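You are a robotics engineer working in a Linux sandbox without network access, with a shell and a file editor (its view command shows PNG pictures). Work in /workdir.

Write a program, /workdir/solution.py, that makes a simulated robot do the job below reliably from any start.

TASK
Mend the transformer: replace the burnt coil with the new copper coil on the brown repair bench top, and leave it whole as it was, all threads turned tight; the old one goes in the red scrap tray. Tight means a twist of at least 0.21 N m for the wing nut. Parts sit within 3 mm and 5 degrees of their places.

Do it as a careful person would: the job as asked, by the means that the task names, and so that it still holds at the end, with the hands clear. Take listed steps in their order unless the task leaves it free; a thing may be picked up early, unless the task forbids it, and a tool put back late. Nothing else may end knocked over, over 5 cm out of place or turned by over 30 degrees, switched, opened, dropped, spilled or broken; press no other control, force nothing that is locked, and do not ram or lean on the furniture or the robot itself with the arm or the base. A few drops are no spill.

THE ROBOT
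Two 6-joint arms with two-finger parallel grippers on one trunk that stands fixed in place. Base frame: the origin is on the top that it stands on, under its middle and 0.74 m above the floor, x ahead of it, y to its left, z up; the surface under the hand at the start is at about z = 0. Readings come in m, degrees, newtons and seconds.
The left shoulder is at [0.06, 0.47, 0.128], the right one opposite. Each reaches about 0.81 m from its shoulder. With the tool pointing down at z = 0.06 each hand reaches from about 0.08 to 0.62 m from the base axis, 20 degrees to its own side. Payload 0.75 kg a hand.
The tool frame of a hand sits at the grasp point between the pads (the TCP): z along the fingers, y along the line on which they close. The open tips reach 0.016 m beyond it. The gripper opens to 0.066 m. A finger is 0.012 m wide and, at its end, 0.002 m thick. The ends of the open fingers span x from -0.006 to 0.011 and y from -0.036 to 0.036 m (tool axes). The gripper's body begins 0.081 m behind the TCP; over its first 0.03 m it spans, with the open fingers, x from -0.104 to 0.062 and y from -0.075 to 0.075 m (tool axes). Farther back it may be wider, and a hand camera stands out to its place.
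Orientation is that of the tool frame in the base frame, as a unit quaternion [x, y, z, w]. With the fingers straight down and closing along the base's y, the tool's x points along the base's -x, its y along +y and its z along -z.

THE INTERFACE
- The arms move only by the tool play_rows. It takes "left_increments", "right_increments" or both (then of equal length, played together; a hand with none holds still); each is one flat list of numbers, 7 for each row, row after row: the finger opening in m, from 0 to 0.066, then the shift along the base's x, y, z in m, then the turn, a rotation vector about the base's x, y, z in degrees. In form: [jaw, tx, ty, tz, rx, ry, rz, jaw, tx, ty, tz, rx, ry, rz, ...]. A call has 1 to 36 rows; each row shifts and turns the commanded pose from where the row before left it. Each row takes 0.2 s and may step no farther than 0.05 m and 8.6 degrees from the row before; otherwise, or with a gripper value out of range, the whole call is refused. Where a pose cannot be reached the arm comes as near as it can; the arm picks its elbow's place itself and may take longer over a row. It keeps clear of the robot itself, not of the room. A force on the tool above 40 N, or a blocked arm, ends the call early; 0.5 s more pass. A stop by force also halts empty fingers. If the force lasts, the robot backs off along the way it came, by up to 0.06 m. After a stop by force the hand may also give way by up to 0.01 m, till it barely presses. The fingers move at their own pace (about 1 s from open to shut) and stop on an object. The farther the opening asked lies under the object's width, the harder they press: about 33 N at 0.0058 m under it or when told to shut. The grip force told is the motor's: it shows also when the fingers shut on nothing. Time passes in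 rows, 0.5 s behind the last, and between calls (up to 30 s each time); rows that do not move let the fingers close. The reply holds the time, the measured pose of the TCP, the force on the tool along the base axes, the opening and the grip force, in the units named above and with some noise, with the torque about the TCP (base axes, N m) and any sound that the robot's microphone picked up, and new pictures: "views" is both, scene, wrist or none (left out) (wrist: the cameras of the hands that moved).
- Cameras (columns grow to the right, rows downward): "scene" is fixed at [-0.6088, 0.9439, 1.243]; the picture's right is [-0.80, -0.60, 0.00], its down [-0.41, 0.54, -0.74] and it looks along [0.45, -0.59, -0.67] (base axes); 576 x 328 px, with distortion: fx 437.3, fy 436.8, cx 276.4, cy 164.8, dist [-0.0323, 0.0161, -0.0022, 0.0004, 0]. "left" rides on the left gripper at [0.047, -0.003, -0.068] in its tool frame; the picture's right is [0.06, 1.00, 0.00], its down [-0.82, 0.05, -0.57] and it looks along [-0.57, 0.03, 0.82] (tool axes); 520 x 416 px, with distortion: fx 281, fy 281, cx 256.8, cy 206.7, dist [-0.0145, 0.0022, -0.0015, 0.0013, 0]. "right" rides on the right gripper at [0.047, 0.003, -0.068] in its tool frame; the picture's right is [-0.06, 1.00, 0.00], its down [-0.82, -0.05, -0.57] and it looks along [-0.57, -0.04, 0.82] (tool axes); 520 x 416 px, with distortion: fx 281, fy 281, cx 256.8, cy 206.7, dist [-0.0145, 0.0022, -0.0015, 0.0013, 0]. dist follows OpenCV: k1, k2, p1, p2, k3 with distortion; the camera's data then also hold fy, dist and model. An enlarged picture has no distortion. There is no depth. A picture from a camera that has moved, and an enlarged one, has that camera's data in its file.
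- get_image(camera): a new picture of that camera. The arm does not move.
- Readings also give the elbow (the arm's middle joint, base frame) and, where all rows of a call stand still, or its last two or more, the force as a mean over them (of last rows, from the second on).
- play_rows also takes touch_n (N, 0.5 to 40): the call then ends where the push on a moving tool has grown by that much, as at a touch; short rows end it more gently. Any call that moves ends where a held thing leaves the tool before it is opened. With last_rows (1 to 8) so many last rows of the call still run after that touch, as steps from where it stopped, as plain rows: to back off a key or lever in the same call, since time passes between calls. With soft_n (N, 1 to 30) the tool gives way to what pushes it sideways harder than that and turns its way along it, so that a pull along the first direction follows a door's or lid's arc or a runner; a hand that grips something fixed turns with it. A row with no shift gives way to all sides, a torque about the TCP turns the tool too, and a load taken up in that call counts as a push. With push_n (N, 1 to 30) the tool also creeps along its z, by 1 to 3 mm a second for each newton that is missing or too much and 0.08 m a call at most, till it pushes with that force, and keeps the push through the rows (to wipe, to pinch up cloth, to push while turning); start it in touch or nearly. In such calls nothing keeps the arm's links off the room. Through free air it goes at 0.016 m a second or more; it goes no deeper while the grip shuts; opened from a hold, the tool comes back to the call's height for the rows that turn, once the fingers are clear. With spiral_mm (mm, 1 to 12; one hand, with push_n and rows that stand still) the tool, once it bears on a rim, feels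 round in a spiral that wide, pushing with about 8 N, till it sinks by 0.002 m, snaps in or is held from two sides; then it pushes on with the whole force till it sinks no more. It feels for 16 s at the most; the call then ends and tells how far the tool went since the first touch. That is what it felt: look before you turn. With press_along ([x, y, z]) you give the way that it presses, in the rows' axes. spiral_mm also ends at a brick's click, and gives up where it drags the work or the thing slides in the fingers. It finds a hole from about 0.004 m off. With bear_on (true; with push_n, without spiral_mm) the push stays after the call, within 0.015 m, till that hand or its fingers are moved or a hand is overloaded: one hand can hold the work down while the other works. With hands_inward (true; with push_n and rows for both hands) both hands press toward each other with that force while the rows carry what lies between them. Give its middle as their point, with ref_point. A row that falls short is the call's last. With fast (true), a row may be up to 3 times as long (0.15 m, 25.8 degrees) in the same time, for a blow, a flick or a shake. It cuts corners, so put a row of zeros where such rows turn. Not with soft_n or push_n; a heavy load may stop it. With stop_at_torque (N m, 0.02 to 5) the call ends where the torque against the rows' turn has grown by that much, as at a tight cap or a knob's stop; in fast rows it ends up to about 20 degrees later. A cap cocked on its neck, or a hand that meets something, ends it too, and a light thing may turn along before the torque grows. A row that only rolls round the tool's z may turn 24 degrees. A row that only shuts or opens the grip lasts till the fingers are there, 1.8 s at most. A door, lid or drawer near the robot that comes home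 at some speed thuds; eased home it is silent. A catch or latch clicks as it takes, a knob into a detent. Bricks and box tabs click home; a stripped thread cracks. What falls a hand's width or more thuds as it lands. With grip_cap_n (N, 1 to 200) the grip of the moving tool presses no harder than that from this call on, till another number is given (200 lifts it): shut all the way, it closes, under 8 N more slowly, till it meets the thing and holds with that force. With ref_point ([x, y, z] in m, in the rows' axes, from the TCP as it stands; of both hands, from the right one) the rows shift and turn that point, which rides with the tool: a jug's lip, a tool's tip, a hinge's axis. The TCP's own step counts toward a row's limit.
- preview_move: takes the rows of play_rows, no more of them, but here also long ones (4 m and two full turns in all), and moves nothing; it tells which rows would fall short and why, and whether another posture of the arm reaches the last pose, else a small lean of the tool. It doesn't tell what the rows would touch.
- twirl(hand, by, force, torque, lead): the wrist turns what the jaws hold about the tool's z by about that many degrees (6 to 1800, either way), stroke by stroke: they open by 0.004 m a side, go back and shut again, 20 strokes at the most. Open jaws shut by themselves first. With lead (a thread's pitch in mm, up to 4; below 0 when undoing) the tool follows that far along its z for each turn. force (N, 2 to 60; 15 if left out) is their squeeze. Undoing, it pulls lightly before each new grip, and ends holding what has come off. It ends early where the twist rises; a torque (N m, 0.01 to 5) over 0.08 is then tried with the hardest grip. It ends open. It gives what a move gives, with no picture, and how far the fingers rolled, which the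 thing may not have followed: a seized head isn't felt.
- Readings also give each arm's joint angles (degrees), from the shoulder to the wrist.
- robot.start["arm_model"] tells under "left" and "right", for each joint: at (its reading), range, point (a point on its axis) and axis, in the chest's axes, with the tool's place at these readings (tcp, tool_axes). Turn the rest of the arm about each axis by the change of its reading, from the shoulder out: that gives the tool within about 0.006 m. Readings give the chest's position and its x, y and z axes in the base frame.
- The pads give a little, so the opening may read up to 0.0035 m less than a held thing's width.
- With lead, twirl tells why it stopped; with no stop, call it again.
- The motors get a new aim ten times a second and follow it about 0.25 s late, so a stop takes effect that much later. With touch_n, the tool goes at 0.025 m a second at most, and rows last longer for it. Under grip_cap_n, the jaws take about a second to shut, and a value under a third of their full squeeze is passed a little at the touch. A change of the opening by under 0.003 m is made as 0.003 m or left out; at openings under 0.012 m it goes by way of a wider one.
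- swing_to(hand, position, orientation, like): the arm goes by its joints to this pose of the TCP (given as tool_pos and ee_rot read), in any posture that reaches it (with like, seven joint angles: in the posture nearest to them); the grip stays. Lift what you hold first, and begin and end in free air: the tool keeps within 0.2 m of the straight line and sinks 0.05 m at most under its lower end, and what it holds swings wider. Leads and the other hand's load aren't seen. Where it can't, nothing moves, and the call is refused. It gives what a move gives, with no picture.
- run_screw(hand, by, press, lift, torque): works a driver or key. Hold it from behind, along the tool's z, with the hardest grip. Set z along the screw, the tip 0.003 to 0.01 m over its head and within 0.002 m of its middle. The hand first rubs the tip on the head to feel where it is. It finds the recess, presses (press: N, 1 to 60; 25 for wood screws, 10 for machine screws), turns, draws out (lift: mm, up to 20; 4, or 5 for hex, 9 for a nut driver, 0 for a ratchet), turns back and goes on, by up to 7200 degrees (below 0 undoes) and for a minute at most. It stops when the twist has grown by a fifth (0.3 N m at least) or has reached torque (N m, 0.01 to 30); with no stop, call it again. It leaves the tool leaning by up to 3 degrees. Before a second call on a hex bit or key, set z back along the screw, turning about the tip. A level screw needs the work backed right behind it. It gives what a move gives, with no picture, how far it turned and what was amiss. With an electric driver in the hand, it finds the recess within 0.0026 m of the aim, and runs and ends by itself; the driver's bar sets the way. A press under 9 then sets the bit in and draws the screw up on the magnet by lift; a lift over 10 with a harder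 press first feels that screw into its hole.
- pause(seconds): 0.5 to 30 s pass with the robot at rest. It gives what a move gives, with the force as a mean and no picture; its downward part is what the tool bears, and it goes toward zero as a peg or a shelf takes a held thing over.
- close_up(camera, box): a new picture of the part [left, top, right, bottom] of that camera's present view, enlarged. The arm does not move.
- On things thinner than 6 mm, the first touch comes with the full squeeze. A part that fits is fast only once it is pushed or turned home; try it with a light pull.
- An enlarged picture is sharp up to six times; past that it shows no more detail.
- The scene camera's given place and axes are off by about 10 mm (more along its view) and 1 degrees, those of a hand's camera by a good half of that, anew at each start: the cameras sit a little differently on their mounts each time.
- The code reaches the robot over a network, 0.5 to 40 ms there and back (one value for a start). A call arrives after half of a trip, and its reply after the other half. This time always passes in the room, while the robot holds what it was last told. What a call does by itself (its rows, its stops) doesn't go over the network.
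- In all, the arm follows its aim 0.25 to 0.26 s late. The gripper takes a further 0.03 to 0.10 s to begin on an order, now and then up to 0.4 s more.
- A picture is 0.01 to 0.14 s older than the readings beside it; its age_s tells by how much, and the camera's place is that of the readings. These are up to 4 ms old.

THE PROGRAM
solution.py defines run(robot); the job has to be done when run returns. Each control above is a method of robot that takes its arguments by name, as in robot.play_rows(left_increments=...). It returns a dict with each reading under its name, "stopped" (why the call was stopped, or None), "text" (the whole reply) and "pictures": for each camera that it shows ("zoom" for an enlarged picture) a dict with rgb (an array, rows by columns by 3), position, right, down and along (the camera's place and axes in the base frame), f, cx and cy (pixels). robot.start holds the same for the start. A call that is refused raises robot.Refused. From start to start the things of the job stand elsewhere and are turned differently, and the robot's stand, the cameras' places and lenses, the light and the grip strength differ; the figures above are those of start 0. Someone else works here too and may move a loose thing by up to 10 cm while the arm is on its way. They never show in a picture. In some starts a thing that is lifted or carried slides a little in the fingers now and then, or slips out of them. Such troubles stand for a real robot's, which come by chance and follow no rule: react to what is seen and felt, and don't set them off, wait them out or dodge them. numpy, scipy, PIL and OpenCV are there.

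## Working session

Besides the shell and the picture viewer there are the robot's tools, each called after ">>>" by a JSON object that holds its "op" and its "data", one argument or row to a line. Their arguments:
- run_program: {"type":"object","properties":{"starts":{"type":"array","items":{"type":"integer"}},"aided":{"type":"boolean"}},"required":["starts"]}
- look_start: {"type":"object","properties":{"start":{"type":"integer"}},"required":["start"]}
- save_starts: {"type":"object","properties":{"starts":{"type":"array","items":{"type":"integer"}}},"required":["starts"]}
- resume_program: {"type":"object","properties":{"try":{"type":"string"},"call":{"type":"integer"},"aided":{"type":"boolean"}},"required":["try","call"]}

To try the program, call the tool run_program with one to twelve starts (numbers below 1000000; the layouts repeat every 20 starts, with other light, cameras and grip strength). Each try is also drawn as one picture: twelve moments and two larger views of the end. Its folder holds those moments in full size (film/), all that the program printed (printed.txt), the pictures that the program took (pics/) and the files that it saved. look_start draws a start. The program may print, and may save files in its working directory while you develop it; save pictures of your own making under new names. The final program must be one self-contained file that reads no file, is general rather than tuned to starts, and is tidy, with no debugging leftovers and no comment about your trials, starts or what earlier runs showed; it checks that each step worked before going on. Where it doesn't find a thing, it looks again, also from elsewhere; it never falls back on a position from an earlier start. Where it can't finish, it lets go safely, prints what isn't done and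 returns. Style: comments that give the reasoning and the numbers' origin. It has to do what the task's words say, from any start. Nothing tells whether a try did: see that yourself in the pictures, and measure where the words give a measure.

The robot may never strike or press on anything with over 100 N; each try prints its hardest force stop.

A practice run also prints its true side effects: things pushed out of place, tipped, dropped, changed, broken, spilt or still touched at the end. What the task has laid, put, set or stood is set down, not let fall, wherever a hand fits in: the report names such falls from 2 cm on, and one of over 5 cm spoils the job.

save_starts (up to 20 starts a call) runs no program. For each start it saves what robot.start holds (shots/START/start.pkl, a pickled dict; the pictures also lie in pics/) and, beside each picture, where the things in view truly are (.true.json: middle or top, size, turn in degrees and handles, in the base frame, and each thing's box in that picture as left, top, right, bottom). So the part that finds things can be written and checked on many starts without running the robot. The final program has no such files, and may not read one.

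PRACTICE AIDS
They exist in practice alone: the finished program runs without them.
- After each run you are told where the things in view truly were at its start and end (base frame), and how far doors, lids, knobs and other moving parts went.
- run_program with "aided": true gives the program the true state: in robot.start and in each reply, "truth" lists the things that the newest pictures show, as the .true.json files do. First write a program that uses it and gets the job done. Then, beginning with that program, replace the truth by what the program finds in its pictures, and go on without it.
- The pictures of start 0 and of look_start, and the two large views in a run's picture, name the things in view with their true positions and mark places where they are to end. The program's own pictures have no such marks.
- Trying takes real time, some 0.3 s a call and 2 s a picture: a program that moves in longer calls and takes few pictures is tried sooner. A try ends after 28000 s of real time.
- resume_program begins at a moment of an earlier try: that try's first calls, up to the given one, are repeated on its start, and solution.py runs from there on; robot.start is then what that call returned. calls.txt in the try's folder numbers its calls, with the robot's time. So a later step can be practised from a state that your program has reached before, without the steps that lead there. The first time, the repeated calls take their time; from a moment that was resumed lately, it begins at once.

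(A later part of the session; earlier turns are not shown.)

```bash
cd /workdir; cat dev/p4_cell.py
```

```text
# ---------------------------------------------------------------- calibration

class Hand(Arm):
    """An arm whose true pose is kept known through its camera."""

    SPREAD = np.r_[np.array([1.0, 0.8, 0.8, 2.5, 1.5, 2.5]) * DEG, [5 * MM] * 3, [0.6 * DEG] * 3,
                   np.array([0.5, 0.5, 0.8]) * MM, [0.2 * DEG] * 3]

    REACH = 0.592

    def __init__(self, cell, side, first):
        super().__init__(cell, side)
        self.sign = np.sign(self.shoulder[1])
        self.own = slice(first, first + 18)
        picture = cell.robot.start['pictures'][side]
        self.lens = picture['f'], np.array([picture['cx'], picture['cy']]), np.array(picture['rgb'].shape[1::-1])
        self.mount = inv(self.T) @ View(picture).T
        self.seen_from = self.T
        self.held, self.brown = None, None

    def fading(self, T):
        d = gap(self.seen_from, T)
        return np.exp(-np.linalg.norm(d[:3]) / 0.15 - np.linalg.norm(d[3:]) / (120 * DEG))

    def tool(self, state=None):
        e = (self.cell.state if state is None else state)[self.own]
        return moved(self.fk(self.q + e[:6]), e[12:] * self.fading(self.T))

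    def eye(self, state=None):
        """The camera in the tool's frame."""
        return moved(self.mount, (self.cell.state if state is None else state)[self.own][6:12])

    def reading_for(self, T):
        e = self.cell.state[self.own]
        azimuth, _, twist = self.polar(T)
        was = self.polar(self.T)
        q = self.q + e[:6]
        q[0] += wrap(azimuth - was[0]) * np.sign(self.axes[0, 2])
        q[5] += (twist - was[2]) * np.sign(self.axes[5, 2])
        return self.fk(self.ik(moved(T, -e[12:] * self.fading(T)), q) - e[:6])

    def move(self, *stations, **options):
        return self.go(*[self.reading_for(T) for T in stations], **options)

    def place(self, T, step=0.012, **options):
        d = gap(self.tool(), T)
        if np.linalg.norm(d[:3]) > 4 * MM or np.linalg.norm(d[3:]) > 2 * DEG:
            self.move(T, step=step)
        return self.settle(self.reading_for(T), **options)

    def route(self, T, height):
        """Up to the given height, round the shoulder on an arc that keeps off the mast, and down to T."""
        start = self.tool()
        (a0, r0, t0), (a1, r1, t1) = self.polar(start), self.polar(T)
        tilt = rotvec(rz(-a0 - t0 + a1 + t1) @ start[:3, :3] @ T[:3, :3].T)
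        z0, z1 = max(start[2, 3], height), max(T[2, 3], height)

        def station(s, radius, least=0.0):
            azimuth, twist = a0 + s * wrap(a1 - a0), t0 + s * (t1 - t0)
            R = rz(azimuth + twist - a1 - t1) @ rot((1 - s) * tilt) @ T[:3, :3]
            S = pose([*(self.shoulder[:2] + radius * np.array([np.cos(azimuth), np.sin(azimuth)])), z0 + s * (z1 - z0)], R)
            while self.stretch(S) > self.REACH and S[2, 3] > least + 5 * MM:
                S = shifted(S, -5 * MM * UP)
            return S

        arc = (0.24, 0.3) if abs(wrap(a1 - a0)) > 15 * DEG else (0.0, 1.0)
        n = int(max(abs(t1 - t0) / (30 * DEG), abs(wrap(a1 - a0)) / (10 * DEG))) + 1
        low = min(start[2, 3], T[2, 3])
        stations = ([station(0, r0, start[2, 3])] + [station(s, np.clip(r0 + s * (r1 - r0), *arc), low) for s in np.arange(n + 1) / n]
                    + [station(1, r1, T[2, 3]), T])
        keep = [start]
        for S in stations:
            if np.abs(gap(keep[-1], S)).max() > 2 * MM or S is T:
                keep.append(S)
        return keep

    def grip(self, width, **options):
        return self.rows([np.r_[width, np.zeros(6)]] * 2, **options)

    def look(self, point=None, times=2.0, whole=True):
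        """New pictures: the whole view and, if a point is given, the part around it, enlarged."""
        self.cell.age(self)
        views = []
        if whole:
            views.append(View(self.cell.call('get_image', camera=self.side)['pictures'][self.side]))
        if point is not None:
            f, centre, size = self.lens
            C = apply(inv(self.tool() @ self.eye()), point)
            half = size / times / 2
            middle = np.clip(f * C[:2] / max(C[2], 0.01) + centre, half, size - half)
            box = [float(x) for x in np.r_[middle - half, middle + half]]
            views.append(View(self.cell.call('close_up', camera=self.side, box=box)['pictures']['zoom']))
        return self.posed(views)

    def inspect(self, part, T):
        """Pictures of a part at T. Of a long one, the far end tells where it lies along its length."""
        if part.size[0] < 0.1:
            return self.look(apply(T, [0, 0, part.size[2] / 2]), 3.0 if part.shape is NUT else 1.5)
        ends = apply(T, [[end * (part.size[0] / 2 - 0.008), 0, part.size[2]] for end in (-1, 1)])
        if part.shape is TRAY:
            return self.look()
        return self.look(min(ends, key=lambda end: end @ self.tool()[:3, 0]), 4.0)

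    def posed(self, views, load=True):
        cover = Shape().add(finger_shape(self.width), self.tool(), edges=False)
        if load and self.held is not None:
            cover.add(self.held.shape, self.tool() @ self.held.in_hand, edges=False)
        for view in views:
            view.T, view.cover, view.brown = self.tool() @ self.eye(), cover, self.brown or view.brown
        return views

    def learn_mount(self, views):
        fingers = finger_shape(self.width)
        fingers.solids = []
        for view in views:
            view.T, view.cover = self.eye(), Shape()
        fit = self.cell.learn(fingers, views, lambda state: inv(self.eye(state)), np.zeros(3), 0.6)
        self.posed(views)
        return fit

    def learn_pose(self, views, without=None, least=0.45):
        cell = self.cell
        shape = cell.assembly(without)
        if without is not None:
            shape.add(without.shape, without.fitted, edges=without.shape is CHANNEL and not without.moved)
        fit = cell.learn(shape, views,
                         lambda state: inv(self.tool(state) @ self.eye(state)) @ cell.core(state),
                         self.tool()[:3, 3], least)
        self.posed(views)
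        return fit

    def learn_load(self, views):
        """Fit the held part in the hand: it can slide and swivel only in the plane of the pads."""
        part = self.held
        self.posed(views, load=False)
        tool, tips = self.tool(), np.array([0, 0, 0.012])
        across = max(*part.in_hand[:3, :2].T, *-part.in_hand[:3, :2].T, key=lambda axis: axis[1])
        guess = pose(tips, rot(np.cross(across, [0, 1, 0]))) @ pose(-tips) @ part.in_hand
        guess[1, 3] = 0
        axes = np.kron(np.eye(2), tool[:3, :3])
        fits = []
        for wide in (1, 3):
            spread = wide * np.r_[np.array([3.0, 0.4, 2.5]) * MM, np.array([0.4, 4.0, part.twists]) * DEG]
            fits.append(Fit(part.shape, views, tool @ guess, axes * spread ** 2 @ axes.T, apply(tool, tips)).search())
            if fits[-1].match >= part.least + 0.1:
                break
        fit = max(fits, key=lambda f: f.match)
        fit.good = fit.match >= part.least - 0.05
        if fit.good:
            part.in_hand = inv(tool) @ fit.T
        self.posed(views)
        return fit

    def hold(self, part):
        self.held, self.weight = part, part.weight if part else 0.0


class Part:
    play = 1 * MM
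    moved = False

    def __init__(self, name, shape, seat, size, opening=0, tips=0, entry=0, weight=0.0, middle=3.8):
        self.name, self.shape, self.seat, self.weight = name, shape, seat, weight
        self.size = np.array(size) * MM
        self.opening, self.tips, self.entry, self.middle = opening * MM, tips * MM, entry * MM, middle * MM
        self.least, self.twists = (0.35, 8.0) if shape is NUT else (0.45, 0.6)
        self.fitted = seat
        self.T = None
        self.in_hand = None

    def grip(self, lean=0.0):
        """The tool's pose in the part's frame."""
        return down([0, 0, self.tips], 0) @ pose(R=rot([0, -lean, 0])) @ pose([-self.middle, 0, -16 * MM])

    @property
    def centre(self):
        return UP * self.size[2] / 2

    def rests(self):
        """The ways in which the part can lie on a level top, upright first."""
        turns = {COIL: [(0, 90), (0, -90), (90, 0), (-90, 0), (180, 0)], NUT: [(0, 100), (0, -100)],
                 BAR: [(90, 0)], CHANNEL: [(180, 0)], TRAY: []}[self.shape]
        for turn in [(0, 0)] + turns:
            R = rot(np.radians([*turn, 0]))
            yield pose(-UP * (self.shape.edges[:, :3] @ R[2]).min(), R)

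    def footprint(self, margin=0.0):
        """Points some 2 cm apart all over the part's underside, widened by the margin."""
        x, y = (np.linspace(-half, half, 2 + int(half / 0.01)) for half in self.size[:2] / 2 + margin)
        return np.stack(np.meshgrid(x, y, 0.0), -1).reshape(-1, 3)


class Cell:
    def __init__(self, robot):
        self.robot = robot
        self.hands = Hand(self, 'left', 0), Hand(self, 'right', 18)
        self.state = np.zeros(42)
        self.doubt = np.diag(np.r_[Hand.SPREAD, Hand.SPREAD, np.ones(6)] ** 2)
        self.core_guess = None
        self.bench = Bench()
        self.nuts = [Part('wing nut', NUT, at(end * STUD_X, 0, NUT_Z, np.pi / 2), (13, 33, 17), 44, 4.5, STUD_TOP, 0.1, 0)
                     for end in (1, -1)]
        self.channel = Part('clamp channel', CHANNEL, at(0, 0, CHANNEL_Z), (200, 35, 11), 50, 3.5, STUD_TOP - 8, 1.5)
        self.bar = Part('laminated bar', BAR, at(0, 0, BAR_Z), (160, 28, 16), 40, 5, SLEEVE_TOP, 3.0)
        *self.coils, self.new = (Part('coil', COIL, at(x, 0, COIL_Z), (46, 52, 52), 66, 41, LEG_TOP, 1.5) for x in (-55, 0, 55, 0))
        self.new.name, self.new.fitted, self.burnt = 'new coil', None, None
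        self.tray = Part('scrap tray', TRAY, None, (150, 120, 30))
        self.parts = [*self.nuts, self.channel, self.bar, *self.coils, self.new, self.tray]

    def call(self, name, **arguments):
        reply = getattr(self.robot, name)(**arguments)
        if 'left_tool_pos' in reply:
            for hand in self.hands:
                hand.read(reply)
            self.clock = reply['clock']
        return reply

    def core(self, state=None):
        return moved(self.core_guess, (self.state if state is None else state)[36:])

    def reset_core(self, T):
        """Start afresh from a sighting of the transformer at T, which may be some centimetres off."""
        self.core_guess, self.state[36:] = level(T), 0
        self.doubt[36:], self.doubt[:, 36:] = 0, 0
        self.doubt[36:, 36:] = np.diag(np.r_[25 * MM, 25 * MM, 1 * MM, 0.15 * DEG, 0.15 * DEG, 4 * DEG] ** 2)

    def assembly(self, without=None):
        s = Shape().add(CORE)
        if self.bar.fitted is None:
            for x in (-55, 0, 55):
                s.add(LEG, at(x))
        for part in self.parts:
            if part.fitted is not None and part is not without:
                s.add(part.shape, part.fitted, edges=part.shape is not NUT and not part.moved)
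        return s

    def age(self, hand):
        keep = np.ones(42)
        rest = slice(hand.own.start + 12, hand.own.stop)
        keep[rest] = 0.95 * hand.fading(hand.T)
        fresh = np.zeros(42)
        fresh[rest] = (1 - keep[rest] ** 2) * Hand.SPREAD[12:] ** 2
        fresh[[36, 37, 41]] = (0.15 * MM) ** 2, (0.15 * MM) ** 2, (0.05 * DEG) ** 2
        self.state = self.state * keep
        self.doubt = self.doubt * np.outer(keep, keep) + np.diag(fresh)
        hand.seen_from = hand.T

    def learn(self, shape, views, in_camera, pivot, least):
        """Fit a shape whose pose in the camera's frame follows from the state, and update that."""
        camera = views[0].T
        guess = camera @ in_camera(self.state)

        def offset(state):
            D = camera @ in_camera(state) @ inv(guess)
            return np.r_[apply(D, pivot) - pivot, rotvec(D)]

        def slopes(state):
            x = offset(state)
            return x, np.array([offset(state + 1e-5 * e) - x for e in np.eye(42)]).T / 1e-5

        x, G = slopes(self.state)
        spread = 2 * G @ self.doubt @ G.T + np.diag(np.r_[[0.7 * MM] * 3, [0.3 * DEG] * 3] ** 2)
        fit = Fit(shape, views[:1], guess, spread, pivot).search()
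        if len(views) > 1:
            fit.views = views
            fit.refine()
        fit.good = fit.match >= least and fit.count >= 40
        if fit.good:
            total = np.linalg.inv(fit.cov)
            floor = np.linalg.inv(np.eye(6) + (total - fit.weight) @ np.diag(np.r_[[0.05 * MM] * 3, [0.04 * DEG] * 3] ** 2))
            H, b = floor @ (total - fit.weight), floor @ total @ fit.x
            before, weight = self.state, np.linalg.inv(self.doubt)
            for k in range(3):
                if k:
                    x, G = slopes(self.state)
                self.doubt = np.linalg.inv(weight + G.T @ H @ G)
                self.state = self.state + self.doubt @ (G.T @ (b - H @ x) - weight @ (self.state - before))
        return fit
```

```bash
cd /workdir; sed -n 1,400p dev/p5_job.py
```

```text
# ---------------------------------------------------------------- planning

PITCH = 1 * MM
HALF_TURN = at(0, turn=np.pi)
SAFE = 0.135


class Slipped(Exception):
    """A hand has lost its part."""


class Crooked(Exception):
    """A hand has its part, but not in a way that it can work with."""


class Missing(Exception):
    """A part is not where it was."""


class Lost(Exception):
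    """The transformer is not where it was."""


def excess(x):
    return np.maximum(x, 0) ** 2


def outside(P, T, size):
    """How far the points P lie outside a box that stands on the pose T."""
    out = np.abs(apply(inv(T), P) - UP * size[2] / 2) - size / 2
    return np.linalg.norm(np.maximum(out, 0), axis=-1) + np.minimum(out.max(-1), 0)


class Planner(Cell):
    def where(self, part):
        return part.T if part.fitted is None else self.core() @ part.fitted

    def clearance(self, P, without=None):
        """How far the points P are from everything on the bench but the given part."""
        room = self.bench.clearance(P)
        if self.core_guess is None:
            return room
        for x, size in ((0, (200, 84, 4.5)), (0, (160, 49, COIL_Z)), (0, (132, 28, LEG_TOP)),
                        (-STUD_X, (10, 10, STUD_TOP)), (STUD_X, (10, 10, STUD_TOP))):
            room = np.minimum(room, outside(P, self.core() @ at(x), np.array(size) * MM))
        for part in self.parts:
            T = self.where(part)
            if part is not without and T is not None:
                distance = outside(P, T, part.size + UP * 7 * MM * (part.shape is COIL))
                if part is self.tray:
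                    distance = np.maximum(distance, -outside(P, T @ at(0, 0, 4), np.array([144, 114, 500]) * MM))
                room = np.minimum(room, distance)
        return room

    def crowding(self, poses, points, want, without=None):
        """A cost for each pose: 1 where the points riding on it lack 1 cm of the wanted room, 4 for 2 cm."""
        poses = np.array(poses)
        P = points @ poses[:, :3, :3].transpose(0, 2, 1) + poses[:, None, :3, 3]
        return excess((want - self.clearance(P, without).min(1)) / 0.01)

    @staticmethod
    def strain(hand, T):
        """A cost for a stretched or folded arm and a twisted wrist, once the tool is lifted from T."""
        _, radius, twist = hand.polar(T)
        return excess(np.array([(hand.stretch(pose([*T[:2, 3], 0.19], T)) - 0.555) / 0.02, (0.22 - radius) / 0.05,
                                (abs(twist) - 70 * DEG) / (50 * DEG), (abs(twist) - 150 * DEG) / (3 * DEG)])).sum()

    def effort(self, hand, part, T):
        """The cost of having the tool at T to take or to leave the part."""
        return self.crowding([T], hand_points(part.opening), 0.02, part)[0] + self.strain(hand, T)

    def best_way(self, hand, part, T, grip):
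        """The cost and the pose of the part at T or at T after half a turn, whichever is better with this grip."""
        # Every part looks the same both ways round; still, one that was in before had better go back as it was.
        penalty = 8.0 if part.shape in (BAR, CHANNEL) else 0.0
        ways = [(self.effort(hand, part, S @ grip) + extra, S) for S, extra in ((T, 0.0), (T @ HALF_TURN, penalty))]
        return min(ways, key=lambda way: way[0])

    @staticmethod
    def facing(hand, T, relative, twist):
        """T or T after half a turn, whichever gives the wrist more nearly this twist."""
        return min(T, T @ HALF_TURN, key=lambda S: abs(hand.polar(S @ relative)[2] - twist))

    def grip_pose(self, hand, nut, twist):
        return self.facing(hand, self.where(nut), nut.grip(), twist) @ nut.grip()

    def plan_grip(self, part, goal=None):
        """The cost, the hand and the grip that best take a part to the goal, or else to a place on the bench."""
        options = []
        for hand in self.hands:
            parking = self.parking(hand, part, part.grip())[0] if goal is None else 0.0
            for lean in np.arange(-20, 21, 5) * DEG if part.shape is COIL else [0.0]:
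                for grip in (part.grip(lean), HALF_TURN @ part.grip(lean)):
                    cost = self.effort(hand, part, self.where(part) @ grip) + (lean / (12 * DEG)) ** 2
                    cost += parking if goal is None else self.best_way(hand, part, goal, grip)[0]
                    options.append((cost, hand, grip))
        best = min(options, key=lambda option: option[0])  #dev
        note(self, 'plan', part.name, '%.1f' % best[0], best[1].side, 'twist %.0f lean %.0f' % (best[1].polar(self.where(part) @ best[2])[2] / DEG, np.arcsin(best[2][2, 0]) / DEG), [round(float(min(o[0] for o in options if o[1] is h)), 1) for h in self.hands])  #dev
        return min(options, key=lambda option: option[0])

    def parking(self, hand, part, grip):
        """The cost and the pose of the best free place on the bench where this hand can lay the part."""
        spots, costs = [], []
        for azimuth in np.arange(-95, 96, 4) * DEG - hand.sign * np.pi / 2:
            for radius in np.arange(0.22, 0.47, 0.02):
                p = [*(hand.shoulder[:2] + radius * np.array([np.cos(azimuth), np.sin(azimuth)])), 0]
                # The nearer the transformer, the better the hand knows its own place.
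                far = np.linalg.norm(self.core()[:3, 3] - p) / 0.4 + excess((0.28 - radius) / 0.1)
                for twist in np.arange(-75, 76, 25) * DEG:
                    spots.append(pose(p, rz(azimuth + twist + np.pi * (grip[1, 1] < 0))))
                    costs.append(far + 0.3 * twist ** 2)
        costs += self.crowding(spots, part.footprint(), 0.045, part)
        costs += self.crowding(spots, apply(grip, hand_points(part.opening)), 0.035, part)
        return costs.min(), spots[costs.argmin()]

    def fly(self, hand, T, height):
        """Bring the tool to T, no lower on the way than the height, and higher where things stand in it."""
        points = hand_points(max(hand.width, hand.jaw))
        if hand.held:
            points = np.vstack([points, apply(hand.held.in_hand, hand.held.footprint())])

        def cost(route):
            poses = [moved(A, gap(A, B) * s) for A, B in zip(route[1:-2], route[2:-1])
                     for s in np.linspace(0, 1, 2 + int(np.linalg.norm(gap(A, B)[:3]) / 0.03))] + route[1:2]
            return self.crowding(poses, points, 0.02).max() + max(S[2, 3] for S in route) / 0.1

        for _ in range(3):
            routes = [hand.route(T, height + extra) for extra in np.arange(0, max(0.37 - height, 0.01), 0.03)]
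            route = min(routes, key=cost)
            note(self, ' fly %s top %.3f cost %.1f' % (hand.side, max(S[2, 3] for S in route), cost(route) - max(S[2, 3] for S in route) / 0.1))  #dev
            stopped = hand.move(*route[1:])
            if hand.held:
                self.check_grip(hand)
            if not stopped:
                return
            note(self, 'STOPPED', stopped)  #dev
            height = max(height, hand.tool()[2, 3]) + 0.05
        raise Failed('the way of the %s hand is blocked' % hand.side)

    def check_grip(self, hand):
        if hand.width < hand.jaw + 2 * MM or hand.squeeze < 8:
            note(self, 'GRIP', hand.width, hand.squeeze)  #dev
            raise Slipped(hand)

    def rest(self, hand):
        T = down([0.14, hand.sign * 0.28, 0.24], -hand.sign * 75 * DEG)
        if np.linalg.norm(gap(hand.tool(), T)[:3]) > 0.075:
            self.fly(hand, T, 0.2)

    def use(self, hand):
        """Only one hand works at a time; the other waits on its own side."""
        for other in self.hands:
            if other is not hand:
                self.rest(other)


# ---------------------------------------------------------------- looking

class Scout(Planner):
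    def sketch(self):
        """The transformer's main outlines, enough for a first search."""
        s = Shape().box((-100, 100), (-42, 42), (0, 4.5), edges='t')
        if self.channel.fitted is not None:
            return s.box((-80, 80), (-26, 26), (4.5, 78), edges='').box((-100, 100), (-17.5, 17.5), (88, 99), edges='t')
        return s.box((-78, 78), (-26, 26), (4.5, 78), edges='t')

    def find_core(self):
        """Look from both sides until two pictures agree on it, which the leaflet's drawings cannot make them do."""
        sightings = []
        for x, turn in ((0.16, 88), (0.22, 110), (0.1, 65), (0.28, 85), (0.05, 95), (0.16, 40)):
            fresh = []
            for hand in self.hands:
                self.fly(hand, down([x, hand.sign * 0.26, 0.31 + 0.045 * bool(hand.held)], -hand.sign * turn * DEG), 0.31)
                view = hand.look()[0]
                hand.brown = hand.brown or (view.wood[0], 0.05)
                spread = np.r_[8 * MM, 8 * MM, 15 * MM, 4 * DEG, 4 * DEG, 5 * DEG]
                fits = [Fit(self.assembly(), [view], T, spread, apply(T, UP * 0.06)).search() for T in hunt(self.sketch(), view)]
                fit = max(fits, key=lambda f: f.match, default=None)
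                note(self, 'sighting', hand.side, [(round(f.match, 2), f.T[:2, 3].round(3).tolist()) for f in fits])  #dev
                keep(self, 'sight', [view], [(self.assembly(), fit.T)] if fit else [])  #dev
                if fit and fit.match > 0.54:
                    fresh.append((fit, hand, view))
                    sightings.append(fit)
            for fit, _, _ in sorted(fresh, key=lambda sighting: -sighting[0].match):
                if sum(np.linalg.norm(gap(fit.T, other.T)[:2]) < 0.06 for other in sightings) >= 2:
                    before = at(0, turn=-np.pi / 2) if self.core_guess is None else self.core()
                    self.reset_core(fit.T if fit.T[:3, 0] @ before[:3, 0] > 0 else fit.T @ HALF_TURN)
                    for _, hand, view in sorted(fresh, key=lambda sighting: -sighting[0].match):
                        g = hand.learn_pose([view], least=0.55)
                        note(self, 'learnt', g.match, mmdeg(g.x), mmdeg(gap(np.eye(4), self.core())))  #dev
                    return
        raise Failed('the transformer is nowhere to be seen')

    def calibrate(self, hand):
        """Three views of the transformer teach the hand its errors. Returns them."""
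        self.use(hand)
        end = np.sign(apply(inv(self.core()), hand.shoulder)[0])
        heading, mounted, good = hand.polar(self.core() @ at(end * 136))[0], False, []
        for x, z, twist in ((136, 200, 0), (86, 170, 80), (86, 170, -80), (110, 190, 40), (110, 190, -40)):
            hand.move(*hand.route(down(apply(self.core(), at(end * x, 0, z)[:3, 3]), heading + twist * DEG), z * MM)[1:])
            views = hand.look()
            if not mounted:
                for side in (-1, 1):
                    views += hand.look(apply(hand.tool(), [0, side * 0.04, 0]), 2, whole=False)
                f = hand.learn_mount(views)
                mounted = f.good
                note(self, 'mount', f.match, mmdeg(f.x))  #dev
            g = hand.learn_pose(views[:1], least=0.5)
            note(self, 'pose', g.match, mmdeg(g.x))  #dev
            keep(self, 'cal', views[:1], [(self.assembly(), self.core())])  #dev
            if g.good:
                good.append(views[0])
            elif not good:
                break
            if mounted and len(good) >= 3:
                return good
        raise Lost()

    def scan(self, hand):
        """Views of the hand's half of the bench, from above everything on it."""
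        self.use(hand)
        z = 0.31 + 0.045 * bool(hand.held)
        for x, y, twists in ((0.31, 0.2, (90, 135)), (0.17, 0.25, (135, 45, -45, -135)), (-0.1, 0.25, (-135, -45, 45, 135))):
            p = [x, hand.sign * y, z]
            for twist in twists:
                self.fly(hand, down(p, hand.polar(pose(p))[0] - hand.sign * twist * DEG), z)
                yield hand.look()[0]

    def circle(self, part, place):
        """Whole views all round a place, from as low as the hand can turn there, and those that suit the part."""
        hand = min(self.hands, key=lambda hand: hand.polar(pose(place))[1])
        self.use(hand)
        azimuth, radius, _ = hand.polar(pose(place))
        p = hand.shoulder[:2] + np.clip(radius, 0.24, 0.46) * np.array([np.cos(azimuth), np.sin(azimuth)])
        looks = []
        for twist in np.array([0, 75, -75]) * DEG:
            poses = [down([*p, z + 0.045 * bool(hand.held)], azimuth + twist) for z in (0.18, 0.21, 0.24, 0.27, 0.3, 0.33)]
            self.fly(hand, poses[self.crowding(poses, hand_points(OPEN), 0.02).argmin()], 0.18)
            looks.append(hand.look(place if part.shape is NUT else None, 3.0))
            if self.above_core(place, 0.08):
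                hand.learn_pose(looks[-1], least=0.55)
        return [look[0] for look in looks], [look[-1] for look in looks]

    def above_core(self, point, margin=0.0):
        return bool(np.all(np.abs(apply(inv(self.core()), point)[:2]) < np.array([0.1, 0.028]) + margin))

    def credible(self, part, T, view):
        """Whether the part can be what the view shows at T: borne by something, of its colour, and no other part."""
        centre = apply(T, part.centre)
        lowest = apply(T, part.shape.edges[:, :3])[:, 2].min()
        if self.above_core(centre) != (lowest > 0.015):
            return False
        if any(other is not part and other.shape is part.shape and self.where(other) is not None
               and np.linalg.norm(apply(self.where(other), other.centre) - centre) < 0.025 for other in self.parts):
            return False
        if part is self.tray:
            return view.tint(apply(T, 0.5 * part.footprint()))[0] > 0.2
        if part is self.new and T[2, 2] > 0.9:
            _, yellow, bright = view.tint(apply(T, FLANGE))
            return bright > 0.1 and yellow < 0.1
        return True

    def spot(self, part, views, starts, slant=1.5 * DEG):
        """The best pose of the part that two views agree on, which no drawing of it can make them do."""
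        found = []
        for view in views:
            for T in starts(view):
                spread = np.r_[6 * MM, 6 * MM, 4 * MM, slant, slant, 8 * DEG]
                fit = Fit(part.shape, [view], T, spread, apply(T, part.centre)).search(600, 2)
                if fit.match < part.least + 0.15 or fit.count < 20 or not self.credible(part, fit.T, view):
                    continue
                centre = apply(fit.T, part.centre)
                others = [other for other in views if other is not view and other.sample(other.regions[0], centre[None])[0]]
                others.sort(key=lambda other: np.linalg.norm(other.T[:3, 3] - centre))
                spread[3:] = min(slant, 4 * DEG), min(slant, 4 * DEG), 4 * DEG
                checks = [Fit(part.shape, [other], fit.T, spread, centre).search(600, 2) for other in others[:4]]
                second = max((check.match for check in checks if check.count >= 20), default=0.0)
                note(self, '   spot', part.name, '%.2f n%d' % (fit.match, fit.count), mmdeg(gap(np.eye(4), fit.T)), np.array([check.match for check in checks]))  #dev
                if second > part.least + 0.12:
                    found.append((fit.match + second, fit.T))
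            if found and max(score for score, _ in found) > 1.55:
                break
        return max(found, key=lambda pair: pair[0])[1] if found else None

    def strangers(self, views):
        """Places where the views show something on bench that was bare and should be in plain sight."""
        P = Bench.CORNER + np.stack(np.indices((225, 275, 1)), -1)[:, :, 0] * 0.004 + UP * 3 * MM
        votes = 0
        for view in views:
            odd, bare = view.cluttered(P)
            sight = P[odd] + np.linspace(0, 0.8, 20)[:, None, None] * (view.T[:3, 3] - P[odd])
            odd[odd] = self.clearance(sight).min(0) > 6 * MM
            votes = votes + odd - 1.0 * bare
        labels, n = ndimage.label(votes >= 2)
        return [P[labels == k].mean(0) for k in range(1, n + 1) if np.sum(labels == k) >= 4]

    def survey(self):
        """Map the bench, tell the burnt coil by its dark flange, and find the tray and the new coil."""
        views, shades = [], []
        for hand in self.hands:
            close = self.calibrate(hand)
            for view in close:
                strips = [apply(self.where(coil), FLANGE[np.abs(FLANGE[:, 1]) > 0.02]) for coil in self.coils]
                strips = [P[view.sample(view.regions[0], P) & ~Shape().add(CHANNEL, self.where(self.channel)).hides(view.T[:3, 3], P)]
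                          for P in strips]
                shades.append([view.tint(P)[2] if len(P) else np.nan for P in strips])
            views += close[:1] + list(self.scan(hand))
        shades = np.ma.median(np.ma.masked_invalid(shades), 0).filled(np.inf)
        self.burnt = self.coils[shades.argmin()]
        self.burnt.name, self.new.seat = 'burnt coil', self.burnt.seat
        note(self, 'shades', shades)  #dev
        for view in views:
            self.bench.carve(view)
        self.bench.forget(self.core(), np.array([0.2, 0.084]))
        for part in (self.tray, self.new):
            T = self.spot(part, views, lambda view: hunt(part.shape, view, keep=3))
            if T is None:
                self.locate(part, self.core())
            else:
                part.T = level(T)
            self.bench.forget(part.T, part.size)
            note(self, 'found', part.name, mmdeg(gap(np.eye(4), part.T)))  #dev

    def search(self, part, place):
        """Look round a place for the part, lying any way up on the bench or on the transformer."""
        wide, close = self.circle(part, place)
        on_core = part is not self.tray and self.above_core(place, 0.08)
        heights = [0.0, part.seat[2, 3], part.entry] if on_core else [0.0]
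        around = place, 0.045 if part.shape is NUT else 0.13

        def starts(view):
            if on_core:
                yield self.core() @ part.seat
            for rest in part.rests():
                for z in heights:
                    yield from hunt(part.shape, view, shifted(rest, UP * z), 2, around)

        T = self.spot(part, close, starts, 1.5 * DEG if part is self.tray else 8 * DEG)
        keep(self, 'search', close, [] if T is None else [(part.shape, T)])  #dev
        return T, wide

    def locate(self, part, near):
        """Find a part again: where it was, where something new lies round there, and then all over the bench."""
        part.T = part.fitted = None
        place = near[:3, 3] * [1, 1, 0] + UP * (part.seat[2, 3] if part.shape is NUT and self.above_core(near[:3, 3]) else 0)
        T, views = self.search(part, place)
        for hand in [None, *sorted(self.hands, key=lambda hand: hand.polar(near)[1])]:
            if T is None and hand:
                views = list(self.scan(hand))
                T = self.spot(part, views, lambda view: hunt(part.shape, view, keep=3)) if part.shape is not NUT else None
            if T is None:
                places = sorted(self.strangers(views), key=lambda p: np.linalg.norm(p - place))[:3]
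                note(self, 'strangers', [p.round(3).tolist() for p in places])  #dev
                T = next((T for T, _ in (self.search(part, p) for p in places) if T is not None), None)
        if T is None:
            raise Failed('the %s is nowhere to be seen' % part.name)
        part.T = T if T[:3, 0] @ near[:3, 0] > 0 else T @ HALF_TURN
        if part.seat is not None:
            off = inv(self.core() @ part.seat) @ part.T
            if np.hypot(*off[:2, 3]) < 4 * MM and off[2, 2] > np.cos(10 * DEG):
                part.fitted, part.T = part.seat @ off, None
        note(self, 'LOCATED', part.name, part.fitted is not None, mmdeg(gap(np.eye(4), self.where(part))), 'was', mmdeg(gap(np.eye(4), near)))  #dev

    def see_core(self, hand, views, without=None):
        fit = hand.learn_pose(views, without)
        note(self, '   core %.2f n%d' % (fit.match, fit.count), mmdeg(fit.x))  #dev
        if not fit.good and fit.count >= 40:
            keep(self, 'badcore', views, [(self.assembly(), self.core())])  #dev
            raise Lost()

    def see(self, hand, part):
        """Look at a part where it is thought to be and correct its pose."""
        views = hand.inspect(part, self.where(part))
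        if part.fitted is None:
            spread = np.r_[7 * MM, 7 * MM, 4 * MM, 1.2 * DEG, 1.2 * DEG, 6 * DEG]
        else:
            self.see_core(hand, views, without=part)
            spread = np.r_[1 * MM, 1 * MM, 1.5 * MM, 0.5 * DEG, 0.5 * DEG, 1 * DEG]
            for view in views:
                view.cover = Shape().add(view.cover).add(self.assembly(without=part), self.core(), edges=False)
        turns = [0]
        if part.shape is NUT:
            # A nut need not have followed the fingers.
            views, spread[5], turns = views[1:], 10 * DEG, [0, 25, -25, 50, -50, 75, -75]
        fits = []
        for turn in turns:
            fits.append(Fit(part.shape, views, self.where(part) @ at(0, turn=turn * DEG), spread).search())
            if fits[-1].match > 0.55:
                break
        fit = max(fits, key=lambda f: f.match)
        note(self, '   see %s %.2f n%d (%d)' % (part.name, fit.match, fit.count, len(fits)), mmdeg(fit.x), *([] if part.fitted is None else ['off seat', mmdeg(gap(part.seat, inv(self.core()) @ fit.T))]))  #dev
        keep(self, 'see', views, [(part.shape, fit.T)] + ([] if part.fitted is None else [(self.assembly(part), self.core())]))  #dev
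        if fit.match < part.least:
            raise Missing(part)
        if part.fitted is None:
            part.T = fit.T
        elif part.shape is NUT:
            part.fitted = pose([*part.seat[:2, 3], self.gauge(views, fit.T)], rz(yaw_of(inv(self.core()) @ fit.T)))
```

```bash
cd /workdir; sed -n 401,780p dev/p5_job.py; cat dev/devhead.py dev/exp.py dev/logwrap.py dev/ed.py
```

```text
        else:
            part.fitted = inv(self.core()) @ fit.T

    def gauge(self, views, T):
        """The height of a nut seen at T, from how far the stud's end stands out of it."""
        height = (inv(self.core()) @ T)[2, 3]
        for view in views:
            view.cover = Shape().add(NUT, T)
        axes = np.kron(np.eye(2), T[:3, :3])
        spread = np.r_[0.05 * MM, 0.05 * MM, 1.2 * MM, [0.01 * DEG] * 3]
        end = Fit(STUD_END, views, T @ pose(UP * (STUD_TOP * MM - height)), axes * spread ** 2 @ axes.T).search()
        note(self, '   gauge %.2f n%d %.2f' % (end.match, end.count, 15.13 - (inv(T) @ end.T)[2, 3] / MM))  #dev
        return (STUD_TOP + 0.13) * MM - (inv(T) @ end.T)[2, 3] if end.match > 0.4 else height

    def see_load(self, hand, core=False):
        self.check_grip(hand)
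        part = hand.held
        views = hand.inspect(part, hand.tool() @ part.in_hand)
        fit = hand.learn_load(views)
        note(self, '   load %.2f n%d' % (fit.match, fit.count), mmdeg(fit.x), 'in hand', mmdeg(gap(part.grip(), (HALF_TURN if part.in_hand[1, 1] < 0 else np.eye(4)) @ inv(part.in_hand))))  #dev
        keep(self, 'load', views, [(self.assembly(), self.core())], hand)  #dev
        if core:
            if not fit.good:
                raise Crooked(hand)
            self.see_core(hand, views)
        return views[0]


# ---------------------------------------------------------------- the job

class Job(Scout):
    def take(self, hand, part, grip):
        self.use(hand)
        hand.jaw = part.opening
        above = part.size[2] - part.tips + 0.012
        self.fly(hand, shifted(self.where(part) @ grip, UP * (above + 0.025)), SAFE + 0.03)
        self.see(hand, part)
        hand.place(shifted(self.where(part) @ grip, UP * above), tol=1.5 * MM, tol_z=3 * MM, tilt=1.5 * DEG, yaw=1.5 * DEG)
        self.see(hand, part)
        n = hand.place(self.where(part) @ grip, tol=0.9 * MM, tol_z=1.3 * MM)
        hand.grip(part.size[1] - 8 * MM)
        note(self, 'gripped', part.name, n, hand.width, hand.squeeze, mmdeg(gap(self.where(part) @ grip, hand.tool())))  #dev
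        if abs(hand.width - part.size[1] + 1.5 * MM) > 3.5 * MM:
            self.let_go(hand, part)
            raise Missing(part)
        self.lift(hand, part)

    def lift(self, hand, part):
        """Raise the part in the jaws straight up until it is clear of everything."""
        T = self.where(part)
        rise = 0.03 if part.fitted is None else max(part.entry - T[2, 3], 0) + 0.012
        part.in_hand = inv(hand.tool()) @ T
        part.fitted, part.T, part.moved = None, None, True
        hand.hold(part)
        self.check_grip(hand)
        start = hand.tool()  #dev
        stopped = hand.move(shifted(hand.tool(), UP * rise), step=0.006)
        note(self, 'lifted', stopped, mmdeg(gap(start, hand.tool())), 'F', hand.force)  #dev
        self.see_load(hand)

    def carry(self, hand, T):
        """Bring the held part to T, its foot higher than the studs on the way."""
        goal = T @ inv(hand.held.in_hand)
        self.fly(hand, goal, SAFE + goal[2, 3] - T[2, 3])

    def press(self, hand):
        """Lower the held part until it rests."""
        for _ in range(6):
            height = (hand.tool() @ hand.held.in_hand)[2, 3]  #dev
            went = hand.dip(8 * MM, rows=3)
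            note(self, '   dip from %.1f went %.1f' % (height / MM, went / MM), hand.force)  #dev
            if went < 2.5 * MM:
                break
        self.check_grip(hand)

    def let_go(self, hand, part):
        hand.hold(None)
        hand.relax()
        hand.grip(part.opening)
        hand.move(shifted(hand.tool(), UP * (part.size[2] - part.tips + 0.015)), step=0.008)

    def set_down(self, hand, T):
        part = hand.held
        self.carry(hand, shifted(T, UP * 0.04))
        self.see_load(hand)
        hand.place(shifted(T, UP * 0.008) @ inv(part.in_hand), tol=4 * MM, tol_z=3 * MM, yaw=3 * DEG)
        self.press(hand)
        part.T = hand.tool() @ part.in_hand
        self.let_go(hand, part)
        self.see(hand, part)

    def park(self, hand):
        """Lay the held part on a place that is seen to be free just before."""
        part = hand.held
        for _ in range(4):
            cost, T = self.parking(hand, part, inv(part.in_hand))
            note(self, 'parking', part.name, '%.1f' % cost, mmdeg(gap(np.eye(4), T)))  #dev
            # The load would hide the place from straight above it.
            self.carry(hand, min((T @ pose([0, y, SAFE]) for y in (-0.09, 0.09)),
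                                 key=lambda S: self.effort(hand, part, S @ inv(part.in_hand))))
            P = apply(T, part.footprint(0.015))
            other, bare = self.see_load(hand).cluttered(P)
            note(self, '   free?', other.sum(), bare.sum(), len(P))  #dev
            if other.sum() <= 0.15 * bare.sum():
                break
            self.bench.block(P[other], 0.07)
        self.set_down(hand, T)

    # ------------------------------------------------------------ fitting

    def fit_on(self, hand):
        """Set the held part on its seat; it stays in the jaws."""
        part = hand.held
        long = part.size[0] > 0.1
        if part.shape is NUT:
            seat = inv(self.core()) @ self.facing(hand, self.core() @ part.seat, inv(part.in_hand), np.pi / 2)
        else:
            seat = inv(self.core()) @ self.best_way(hand, part, self.core() @ part.seat, inv(part.in_hand))[1]
        yaw = 0.5 * MM / (part.size[0] / 2)

        def over(z, aside=(0, 0)):
            return self.core() @ pose([seat[0, 3] + aside[0], seat[1, 3] + aside[1], z], seat)

        def bring(z, aside=(0, 0), tol=1 * MM):
            return hand.place(over(z, aside) @ inv(part.in_hand), tol=tol, yaw=yaw, point=part.in_hand[:3, 3])

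        # A long part hides the transformer under it, so the hand takes its bearings from beside it.
        high = max(part.entry, STUD_TOP * MM * long) + 0.01
        beside = (0, -0.03 * long * np.sign(self.core()[0, 1]))
        self.carry(hand, over(high, beside))
        self.see_load(hand, core=True)
        if long:
            bring(high, beside, 2 * MM)
            self.see_load(hand, core=True)
            bring(high)
        for aside in np.array([(0, 0), (0, 0), (1, 0), (-1, 0), (0, 1), (0, -1), (2, 0), (-2, 0)]) * part.play:
            for _ in range(3):
                n = bring(part.entry + 3.5 * MM, aside, 0.35 * MM)
                self.see_load(hand, core=part is not self.channel)
                error = gap(hand.tool() @ part.in_hand, over(part.entry + 3.5 * MM, aside))
                note(self, 'align', n, mmdeg(error))  #dev
                if np.all(np.abs(error) < [0.5 * MM, 0.5 * MM, 2.5 * MM, 1.5 * DEG, 1.5 * DEG, 1.4 * yaw]):
                    break
            before = part.in_hand
            went = hand.dip(11 * MM, rows=4)
            if long:
                self.see_load(hand)
            # Caught at one end, a long part swivels between the pads while its middle goes on down.
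            now = inv(self.core()) @ hand.tool() @ part.in_hand
            caught = min(abs(gap(before, part.in_hand)[4]), abs(now[2, 0])) * part.size[0] / 2
            depth = part.entry - now[2, 3] - caught
            note(self, 'entered', aside / MM, went / MM, depth / MM, caught / MM, hand.force)  #dev
            if depth > 3 * MM:
                break
            hand.dip(-6 * MM)
        else:
            raise Failed('the %s does not go on' % part.name)
        if part.shape is NUT:
            hand.dip(max(now[2, 3] - (THREAD_TOP - 1.5) * MM, 0.5 * MM), rows=2)
            part.fitted = inv(self.core()) @ over(THREAD_TOP * MM)
        else:
            stopped = hand.move(over(seat[2, 3] + 2 * MM) @ inv(part.in_hand), step=0.005)
            note(self, 'down', stopped, mmdeg(gap(over(seat[2, 3]), hand.tool() @ part.in_hand)), hand.force)  #dev
            self.press(hand)
            part.fitted = seat
        note(self, 'rests', mmdeg(gap(over(seat[2, 3]), hand.tool() @ part.in_hand)))  #dev

    @staticmethod
    def seated(part):
        if part.fitted is None:
            return False
        off = inv(part.seat) @ part.fitted
        sideways = abs(off[1, 3]) + abs(off[1, 0]) * part.size[0] / 2
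        return abs(off[0, 3]) < 2.2 * MM and sideways < 2.2 * MM and abs(off[2, 3]) + abs(off[2, 0]) * part.size[0] / 2 < 3 * MM

    # ------------------------------------------------------------ the nuts

    def go_to_nut(self, nut, twist):
        hand = min(self.hands, key=lambda hand: hand.polar(self.where(nut))[1])
        self.use(hand)
        hand.jaw = nut.opening
        if np.linalg.norm(gap(hand.tool(), self.where(nut))[:2]) > 0.01:
            self.fly(hand, shifted(self.grip_pose(hand, nut, twist), UP * 0.028), SAFE + 0.02)
        return hand

    def meet(self, hand, nut, twist, hub=False):
        """Look at the nut and stand ready, at its wing tips or across its hub."""
        self.see(hand, nut)
        grip = down(UP * 0.019, np.pi / 2) if hub else nut.grip()
        goal = self.facing(hand, self.where(nut), grip, twist) @ grip
        turn = hand.polar(goal)[2] - hand.polar(hand.tool())[2]
        if abs(turn) > 1 * DEG:
            hand.rows(hand.roll_rows(turn, 23 * DEG, nut.opening))
        n = hand.place(goal, tol=(0.8 if hub else 1.0) * MM, tol_z=(1.0 if hub else 1.5) * MM, tilt=1.5 * DEG, yaw=2.5 * DEG)
        note(self, '   met %.1f' % (turn / DEG), n)  #dev

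    def turned(self, nut, turn):
        nut.fitted = pose(UP * PITCH * turn / (2 * np.pi)) @ nut.fitted @ pose(R=rz(turn))

    def stroke(self, hand, nut, way, most=np.inf):
        """Grip the wing tips and turn till the wrist is a quarter turn past its middle (way 1 undoes)."""
        start = hand.polar(hand.tool())[2]
        turn = np.clip(way * np.pi / 2 - start, -most, most)
        rows = hand.roll_rows(turn, 23 * DEG, 0.025)
        rise = np.r_[0, 0, 0, PITCH * turn / (2 * np.pi) / len(rows), 0, 0, 0]
        stopped = hand.rows([np.r_[0.025, np.zeros(6)]] + [row + rise for row in rows])
        self.turned(nut, hand.polar(hand.tool())[2] - start)
        note(self, 'stroke %.0f' % (turn / DEG), stopped, 'w', hand.width, 'F', hand.force, 'T', hand.torque[2], mmdeg(gap(self.grip_pose(hand, nut, way * np.pi / 2), hand.tool())))  #dev
        return stopped

    def regrip(self, hand, nut, way):
        """Open, roll back and stand ready at the wing tips again."""
        turn = -way * np.pi / 2 - hand.polar(hand.tool())[2]
        hand.rows([np.r_[nut.opening, np.zeros(6)]] + hand.roll_rows(turn, 23 * DEG, nut.opening))
        self.meet(hand, nut, -way * np.pi / 2)

    def wrench(self, nut, way, most, torque=np.inf):
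        """Pinch the hub, so that the fingers' flanks drive the wings, and turn. Tells whether the torque was reached."""
        twist = -way * 70 * DEG
        hand = self.go_to_nut(nut, twist)
        self.meet(hand, nut, twist)
        self.meet(hand, nut, twist, hub=True)
        hand.grip(0.004)
        start, felt, stopped = hand.polar(hand.tool())[2], [0.0, 0.0], None
        end = way * min(way * start + most, 150 * DEG)
        while way * (end - hand.polar(hand.tool())[2]) > 5 * DEG and np.mean(felt[-2:]) < torque and not stopped and len(felt) < 90:
            step = (15 if way > 0 else np.clip((torque - felt[-1]) * 25, 1.5, 6)) * DEG
            stopped = hand.rows(hand.roll_rows(way * step, 8 * DEG, 0.004) + [np.r_[0.004, np.zeros(6)]] * 2)
            lead = abs(hand.ik(hand.command, hand.q)[5] - hand.q[5])
            felt.append((abs(hand.torque[2]) + lead * hand.STIFFNESS[5]) / 2)
        note(self, 'wrench %.0f' % ((hand.polar(hand.tool())[2] - start) / DEG), stopped, np.array(felt[2:]), hand.width)  #dev
        self.turned(nut, hand.polar(hand.tool())[2] - start - way * 20 * DEG)
        hand.relax()
        hand.grip(nut.opening)
        return np.mean(felt[-2:]) >= torque

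    def unscrew(self, nut):
        """Turn the nut until it comes up with a light pull, and lift it off."""
        if not nut.moved and nut.fitted[2, 3] < nut.seat[2, 3] + 0.3 * MM:
            self.wrench(nut, 1, 130 * DEG)
        hand = self.go_to_nut(nut, -np.pi / 2)
        self.meet(hand, nut, -np.pi / 2)
        for _ in range(30):
            stopped = self.stroke(hand, nut, 1)
            if not stopped and nut.fitted[2, 3] > nut.seat[2, 3] + 4.5 * MM:
                before = hand.command
                rose = -hand.dip(-7 * MM)
                note(self, '   tug', rose / MM, hand.force)  #dev
                if rose > 3.5 * MM:
                    nut.fitted = pose(UP * rose) @ nut.fitted
                    return self.lift(hand, nut)
                hand.aim([before])
            self.regrip(hand, nut, 1)
        raise Failed('a wing nut does not come off')

    def screw(self, hand, nut):
        """Turn the nut down from where it sits on its stud until it is nearly home."""
        for _ in range(30):
            left = (nut.fitted[2, 3] - nut.seat[2, 3] - 0.1 * MM) / PITCH * 2 * np.pi
            if left < 15 * DEG:
                return
            self.stroke(hand, nut, -1, left)
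            self.regrip(hand, nut, -1)
        raise Failed('a wing nut does not go down')

    # ------------------------------------------------------------ the steps

    def holder(self, part):
        return next((hand for hand in self.hands if hand.held is part), None)

    def lay_aside(self, part):
        if part.fitted is not None and part.shape is NUT:
            self.unscrew(part)
        elif not self.holder(part) and self.above_core(self.where(part)[:3, 3], 0.02):
            _, hand, grip = self.plan_grip(part)
            self.take(hand, part, grip)
        if self.holder(part):
            self.park(self.holder(part))

    def scrap(self, coil):
        if not self.holder(coil):
            if coil.fitted is None and np.all(np.abs((inv(self.tray.T) @ coil.T)[:2, 3]) < self.tray.size[:2] / 2):
                return
            _, hand, grip = self.plan_grip(coil, shifted(self.tray.T, UP * 0.03))
            self.take(hand, coil, grip)
        hand = self.holder(coil)

        def in_tray():
            T = pose([*self.tray.T[:2, 3], 4 * MM], rz(hand.polar(self.tray.T)[0]))
            return self.facing(hand, T, inv(coil.in_hand), 0.0)

        self.carry(hand, shifted(in_tray(), UP * 0.17))
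        self.see(hand, self.tray)
        self.set_down(hand, in_tray())

    def install(self, part):
        hand = self.holder(part)
        if part.shape is not NUT and self.seated(part):
            return
        if hand is None and not (part.shape is NUT and part.fitted is not None):
            _, hand, grip = self.plan_grip(part, self.core() @ part.seat)
            self.take(hand, part, grip)
        if hand:
            self.fit_on(hand)
        if part.shape is NUT:
            if hand:
                hand.hold(None)
            else:
                hand = self.go_to_nut(part, np.pi / 2)
                self.meet(hand, part, np.pi / 2)
            return self.screw(hand, part)
        self.let_go(hand, part)
        self.see(hand, part)
        if not self.seated(part):
            raise Crooked(hand)

    def tighten(self, nut, torque):
        for _ in range(5):
            if nut.fitted is None or nut.fitted[2, 3] > nut.seat[2, 3] + 0.8 * MM:
                self.install(nut)
            if self.wrench(nut, -1, 2 * np.pi, torque) and nut.fitted[2, 3] < nut.seat[2, 3] + 0.8 * MM:
                return
        raise Failed('a wing nut does not get tight')

    def recover(self, hand):
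        part = hand.held
        snap(self, 'slip%04d' % len(self.robot.log), hand.tool()[:3, 3], 2)  #dev
        T = shifted(hand.tool() @ part.in_hand, hand.lately)
        hand.hold(None)
        hand.jaw = OPEN
        self.locate(part, T)

    def persist(self, step, *arguments):
        """Do a step; after a mishap, find what has got away and go on from there."""
        mishap = None
        for _ in range(8):
            try:
                if isinstance(mishap, Lost):
                    self.find_core()
                elif isinstance(mishap, Missing):
                    self.locate(mishap.args[0], self.where(mishap.args[0]))
                elif isinstance(mishap, Slipped):
                    self.recover(mishap.args[0])
                elif isinstance(mishap, Crooked) and mishap.args[0].held:
                    self.park(mishap.args[0])
                return step(*arguments)
            except (Lost, Missing, Slipped, Crooked) as error:
                mishap = error
                note(self, 'MISHAP', type(error).__name__, step.__name__, [getattr(a, 'name', '') for a in error.args])  #dev
        raise Failed('too many mishaps')

    def begin(self):
        for hand in self.hands:
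            hand.sync()
            hand.go(shifted(hand.T, [-0.02, 0, 0.04]))
        self.find_core()

    def finish(self):
        for hand in self.hands:
            self.rest(hand)

    def steps(self):
        yield self.begin,
        yield self.survey,
        for part in (*self.nuts, self.channel, self.bar):
            yield self.lay_aside, part
        yield self.scrap, self.burnt
        for part in (self.new, self.bar, self.channel, *self.nuts):
            yield self.install, part
        for k, torque in ((1, 0.47), (0, 0.47), (1, 0.42)):
            yield self.tighten, self.nuts[k], torque
        yield self.finish,


import sys,pickle,os,io,time,gzip; sys.path.insert(0,'/workdir/dev')
from logwrap import Logged
np.set_printoptions(precision=2,suppress=True,linewidth=200)
def draw(view,items,k=1):
    im=cv2.resize(view.rgb[:,:,::-1],None,fx=k,fy=k,interpolation=cv2.INTER_CUBIC)
    for i,(shape,T) in enumerate(items):
        P,D=view.outline(shape,T,most=300)
        for u in view.project(apply(T,P)): cv2.circle(im,tuple(np.round(((u+0.5)*k-0.5)*16).astype(int)),10,[(255,0,0),(0,255,0),(255,0,255),(0,255,255)][i%4],-1,cv2.LINE_AA,4)
    return im
def mmdeg(x): return np.r_[x[:3]/MM,x[3:]/DEG]
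def snap(c,name,point,times=6):
    v=c.sv; half=v.size/times/2; m=np.clip(v.project(point),half,v.size-half)
    r=c.call('close_up',camera='scene',box=[float(x) for x in np.r_[m-half,m+half]]); cv2.imwrite(name+'.jpg',r['pictures']['zoom']['rgb'][:,:,::-1])
def truth(c,name):
    r=c.call('get_image',camera='scene')
    return [(t['centre'],t['yaw'],t['tilt']) for t in r['truth'] if t['name']==name]
class _P(pickle.Pickler):
    def persistent_id(s,o):
        if isinstance(o,Logged): return 'robot'
        if isinstance(o,(Shape,type)) or type(o).__name__=='function':
            for k,v in globals().items():
                if v is o and not k.startswith('_') and (isinstance(o,Shape) or getattr(o,'__module__',None)==Cell.__module__): return k
class _U(pickle.Unpickler):
    def persistent_load(s,k): return s.robot if k=='robot' else globals()[k]
def checkpoint(c,name):
    c.ncalls=c.robot.base+len(c.robot.log)-1
    room,c.bench.room=c.bench.room,None
    with gzip.open('ck_%s.pkl'%name,'wb') as f: _P(f).dump(c)
    c.bench.room=room
    note(c,'== checkpoint',name,'call',c.ncalls)
def restore(robot,path):
    u=_U(gzip.open(path,'rb')); u.robot=robot; c=u.load(); robot.base=c.ncalls; return c
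def note(c,*a):
    with open('notes.txt','a') as f: print('[%d %.0f]'%(c.robot.base+len(c.robot.log)-1,c.clock),*a,file=f)
def keep(c,name,views,items,hand=None):
    n=c.robot.base+len(c.robot.log)-1
    items=[(s if any(s is x for x in (COIL,NUT,CHANNEL,BAR,TRAY)) else (c.bar.fitted is None,[(p.shape,p.fitted) for p in c.parts if p.fitted is not None]),T) for s,T in items]
    if hand is not None and hand.held is not None: items=items+[(hand.held.shape,hand.tool()@hand.held.in_hand)]
    with open('v%04d_%s.pkl'%(n,name),'wb') as f: _P(f).dump(([(cv2.imencode('.jpg',v.rgb,[cv2.IMWRITE_JPEG_QUALITY,93,cv2.IMWRITE_JPEG_SAMPLING_FACTOR,cv2.IMWRITE_JPEG_SAMPLING_FACTOR_444])[1],v.f,v.c,v.T,v.cover.solids[:4],v.brown) for v in views],items, hand and (hand.tool(),hand.width)))

RESUME=None
STOP=None
def run(robot):
    import traceback
    robot=Logged(robot)
    if RESUME: c=restore(robot,RESUME)
    else:
        c=Job(robot); c.sv=View(robot.start['pictures']['scene']); c.step=0; c.clock=0
    try:
        for k,step in enumerate(c.steps()):
            if k<c.step: continue
            c.persist(*step); c.step+=1; checkpoint(c,'%02d'%k)
            if k==STOP: break
        print('done',c.step)
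    except Exception as e:
        print('step',c.step,repr(e)); note(c,traceback.format_exc())
    finally:
        robot.save()
import time, pickle, numpy as np
class Logged:
    """dev only: keeps every call and reply"""
    def __init__(s, robot):
        s._r=robot; s.base=0; s.start=robot.start; s.Refused=robot.Refused; s.log=[('start',{},s._strip(robot.start))]
    def _strip(s,r):
        r=dict(r); r['pictures']={c:{k:v for k,v in p.items() if k!='rgb'} for c,p in r.get('pictures',{}).items()}
        return r
    def __getattr__(s,name):
        f=getattr(s._r,name)
        def call(**kw):
            t=time.time(); r=f(**kw); s.log.append((name,kw,dict(s._strip(r),wall=(t,time.time(),time.process_time())))); return r
        return call
    def save(s):
        pickle.dump(s.log,open('log.pkl','wb'))
P={k:'/workdir/dev/'+v for k,v in dict(p1='p1_motion.py',p2='p2_vision.py',p3='p3_parts.py',pz='p3z_bench.py',p4='p4_cell.py',p5='p5_job.py').items()}
def sub(k,a,b,n=1):
    s=open(P[k]).read(); assert s.count(a)==n,(k,a,s.count(a))
    open(P[k],'w').write(s.replace(a,b))
def between(k,a,b,new):
    s=open(P[k]).read(); i=s.index(a); j=s.index(b,i) if b else len(s)
    open(P[k],'w').write(s[:i]+new+s[j:])
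```

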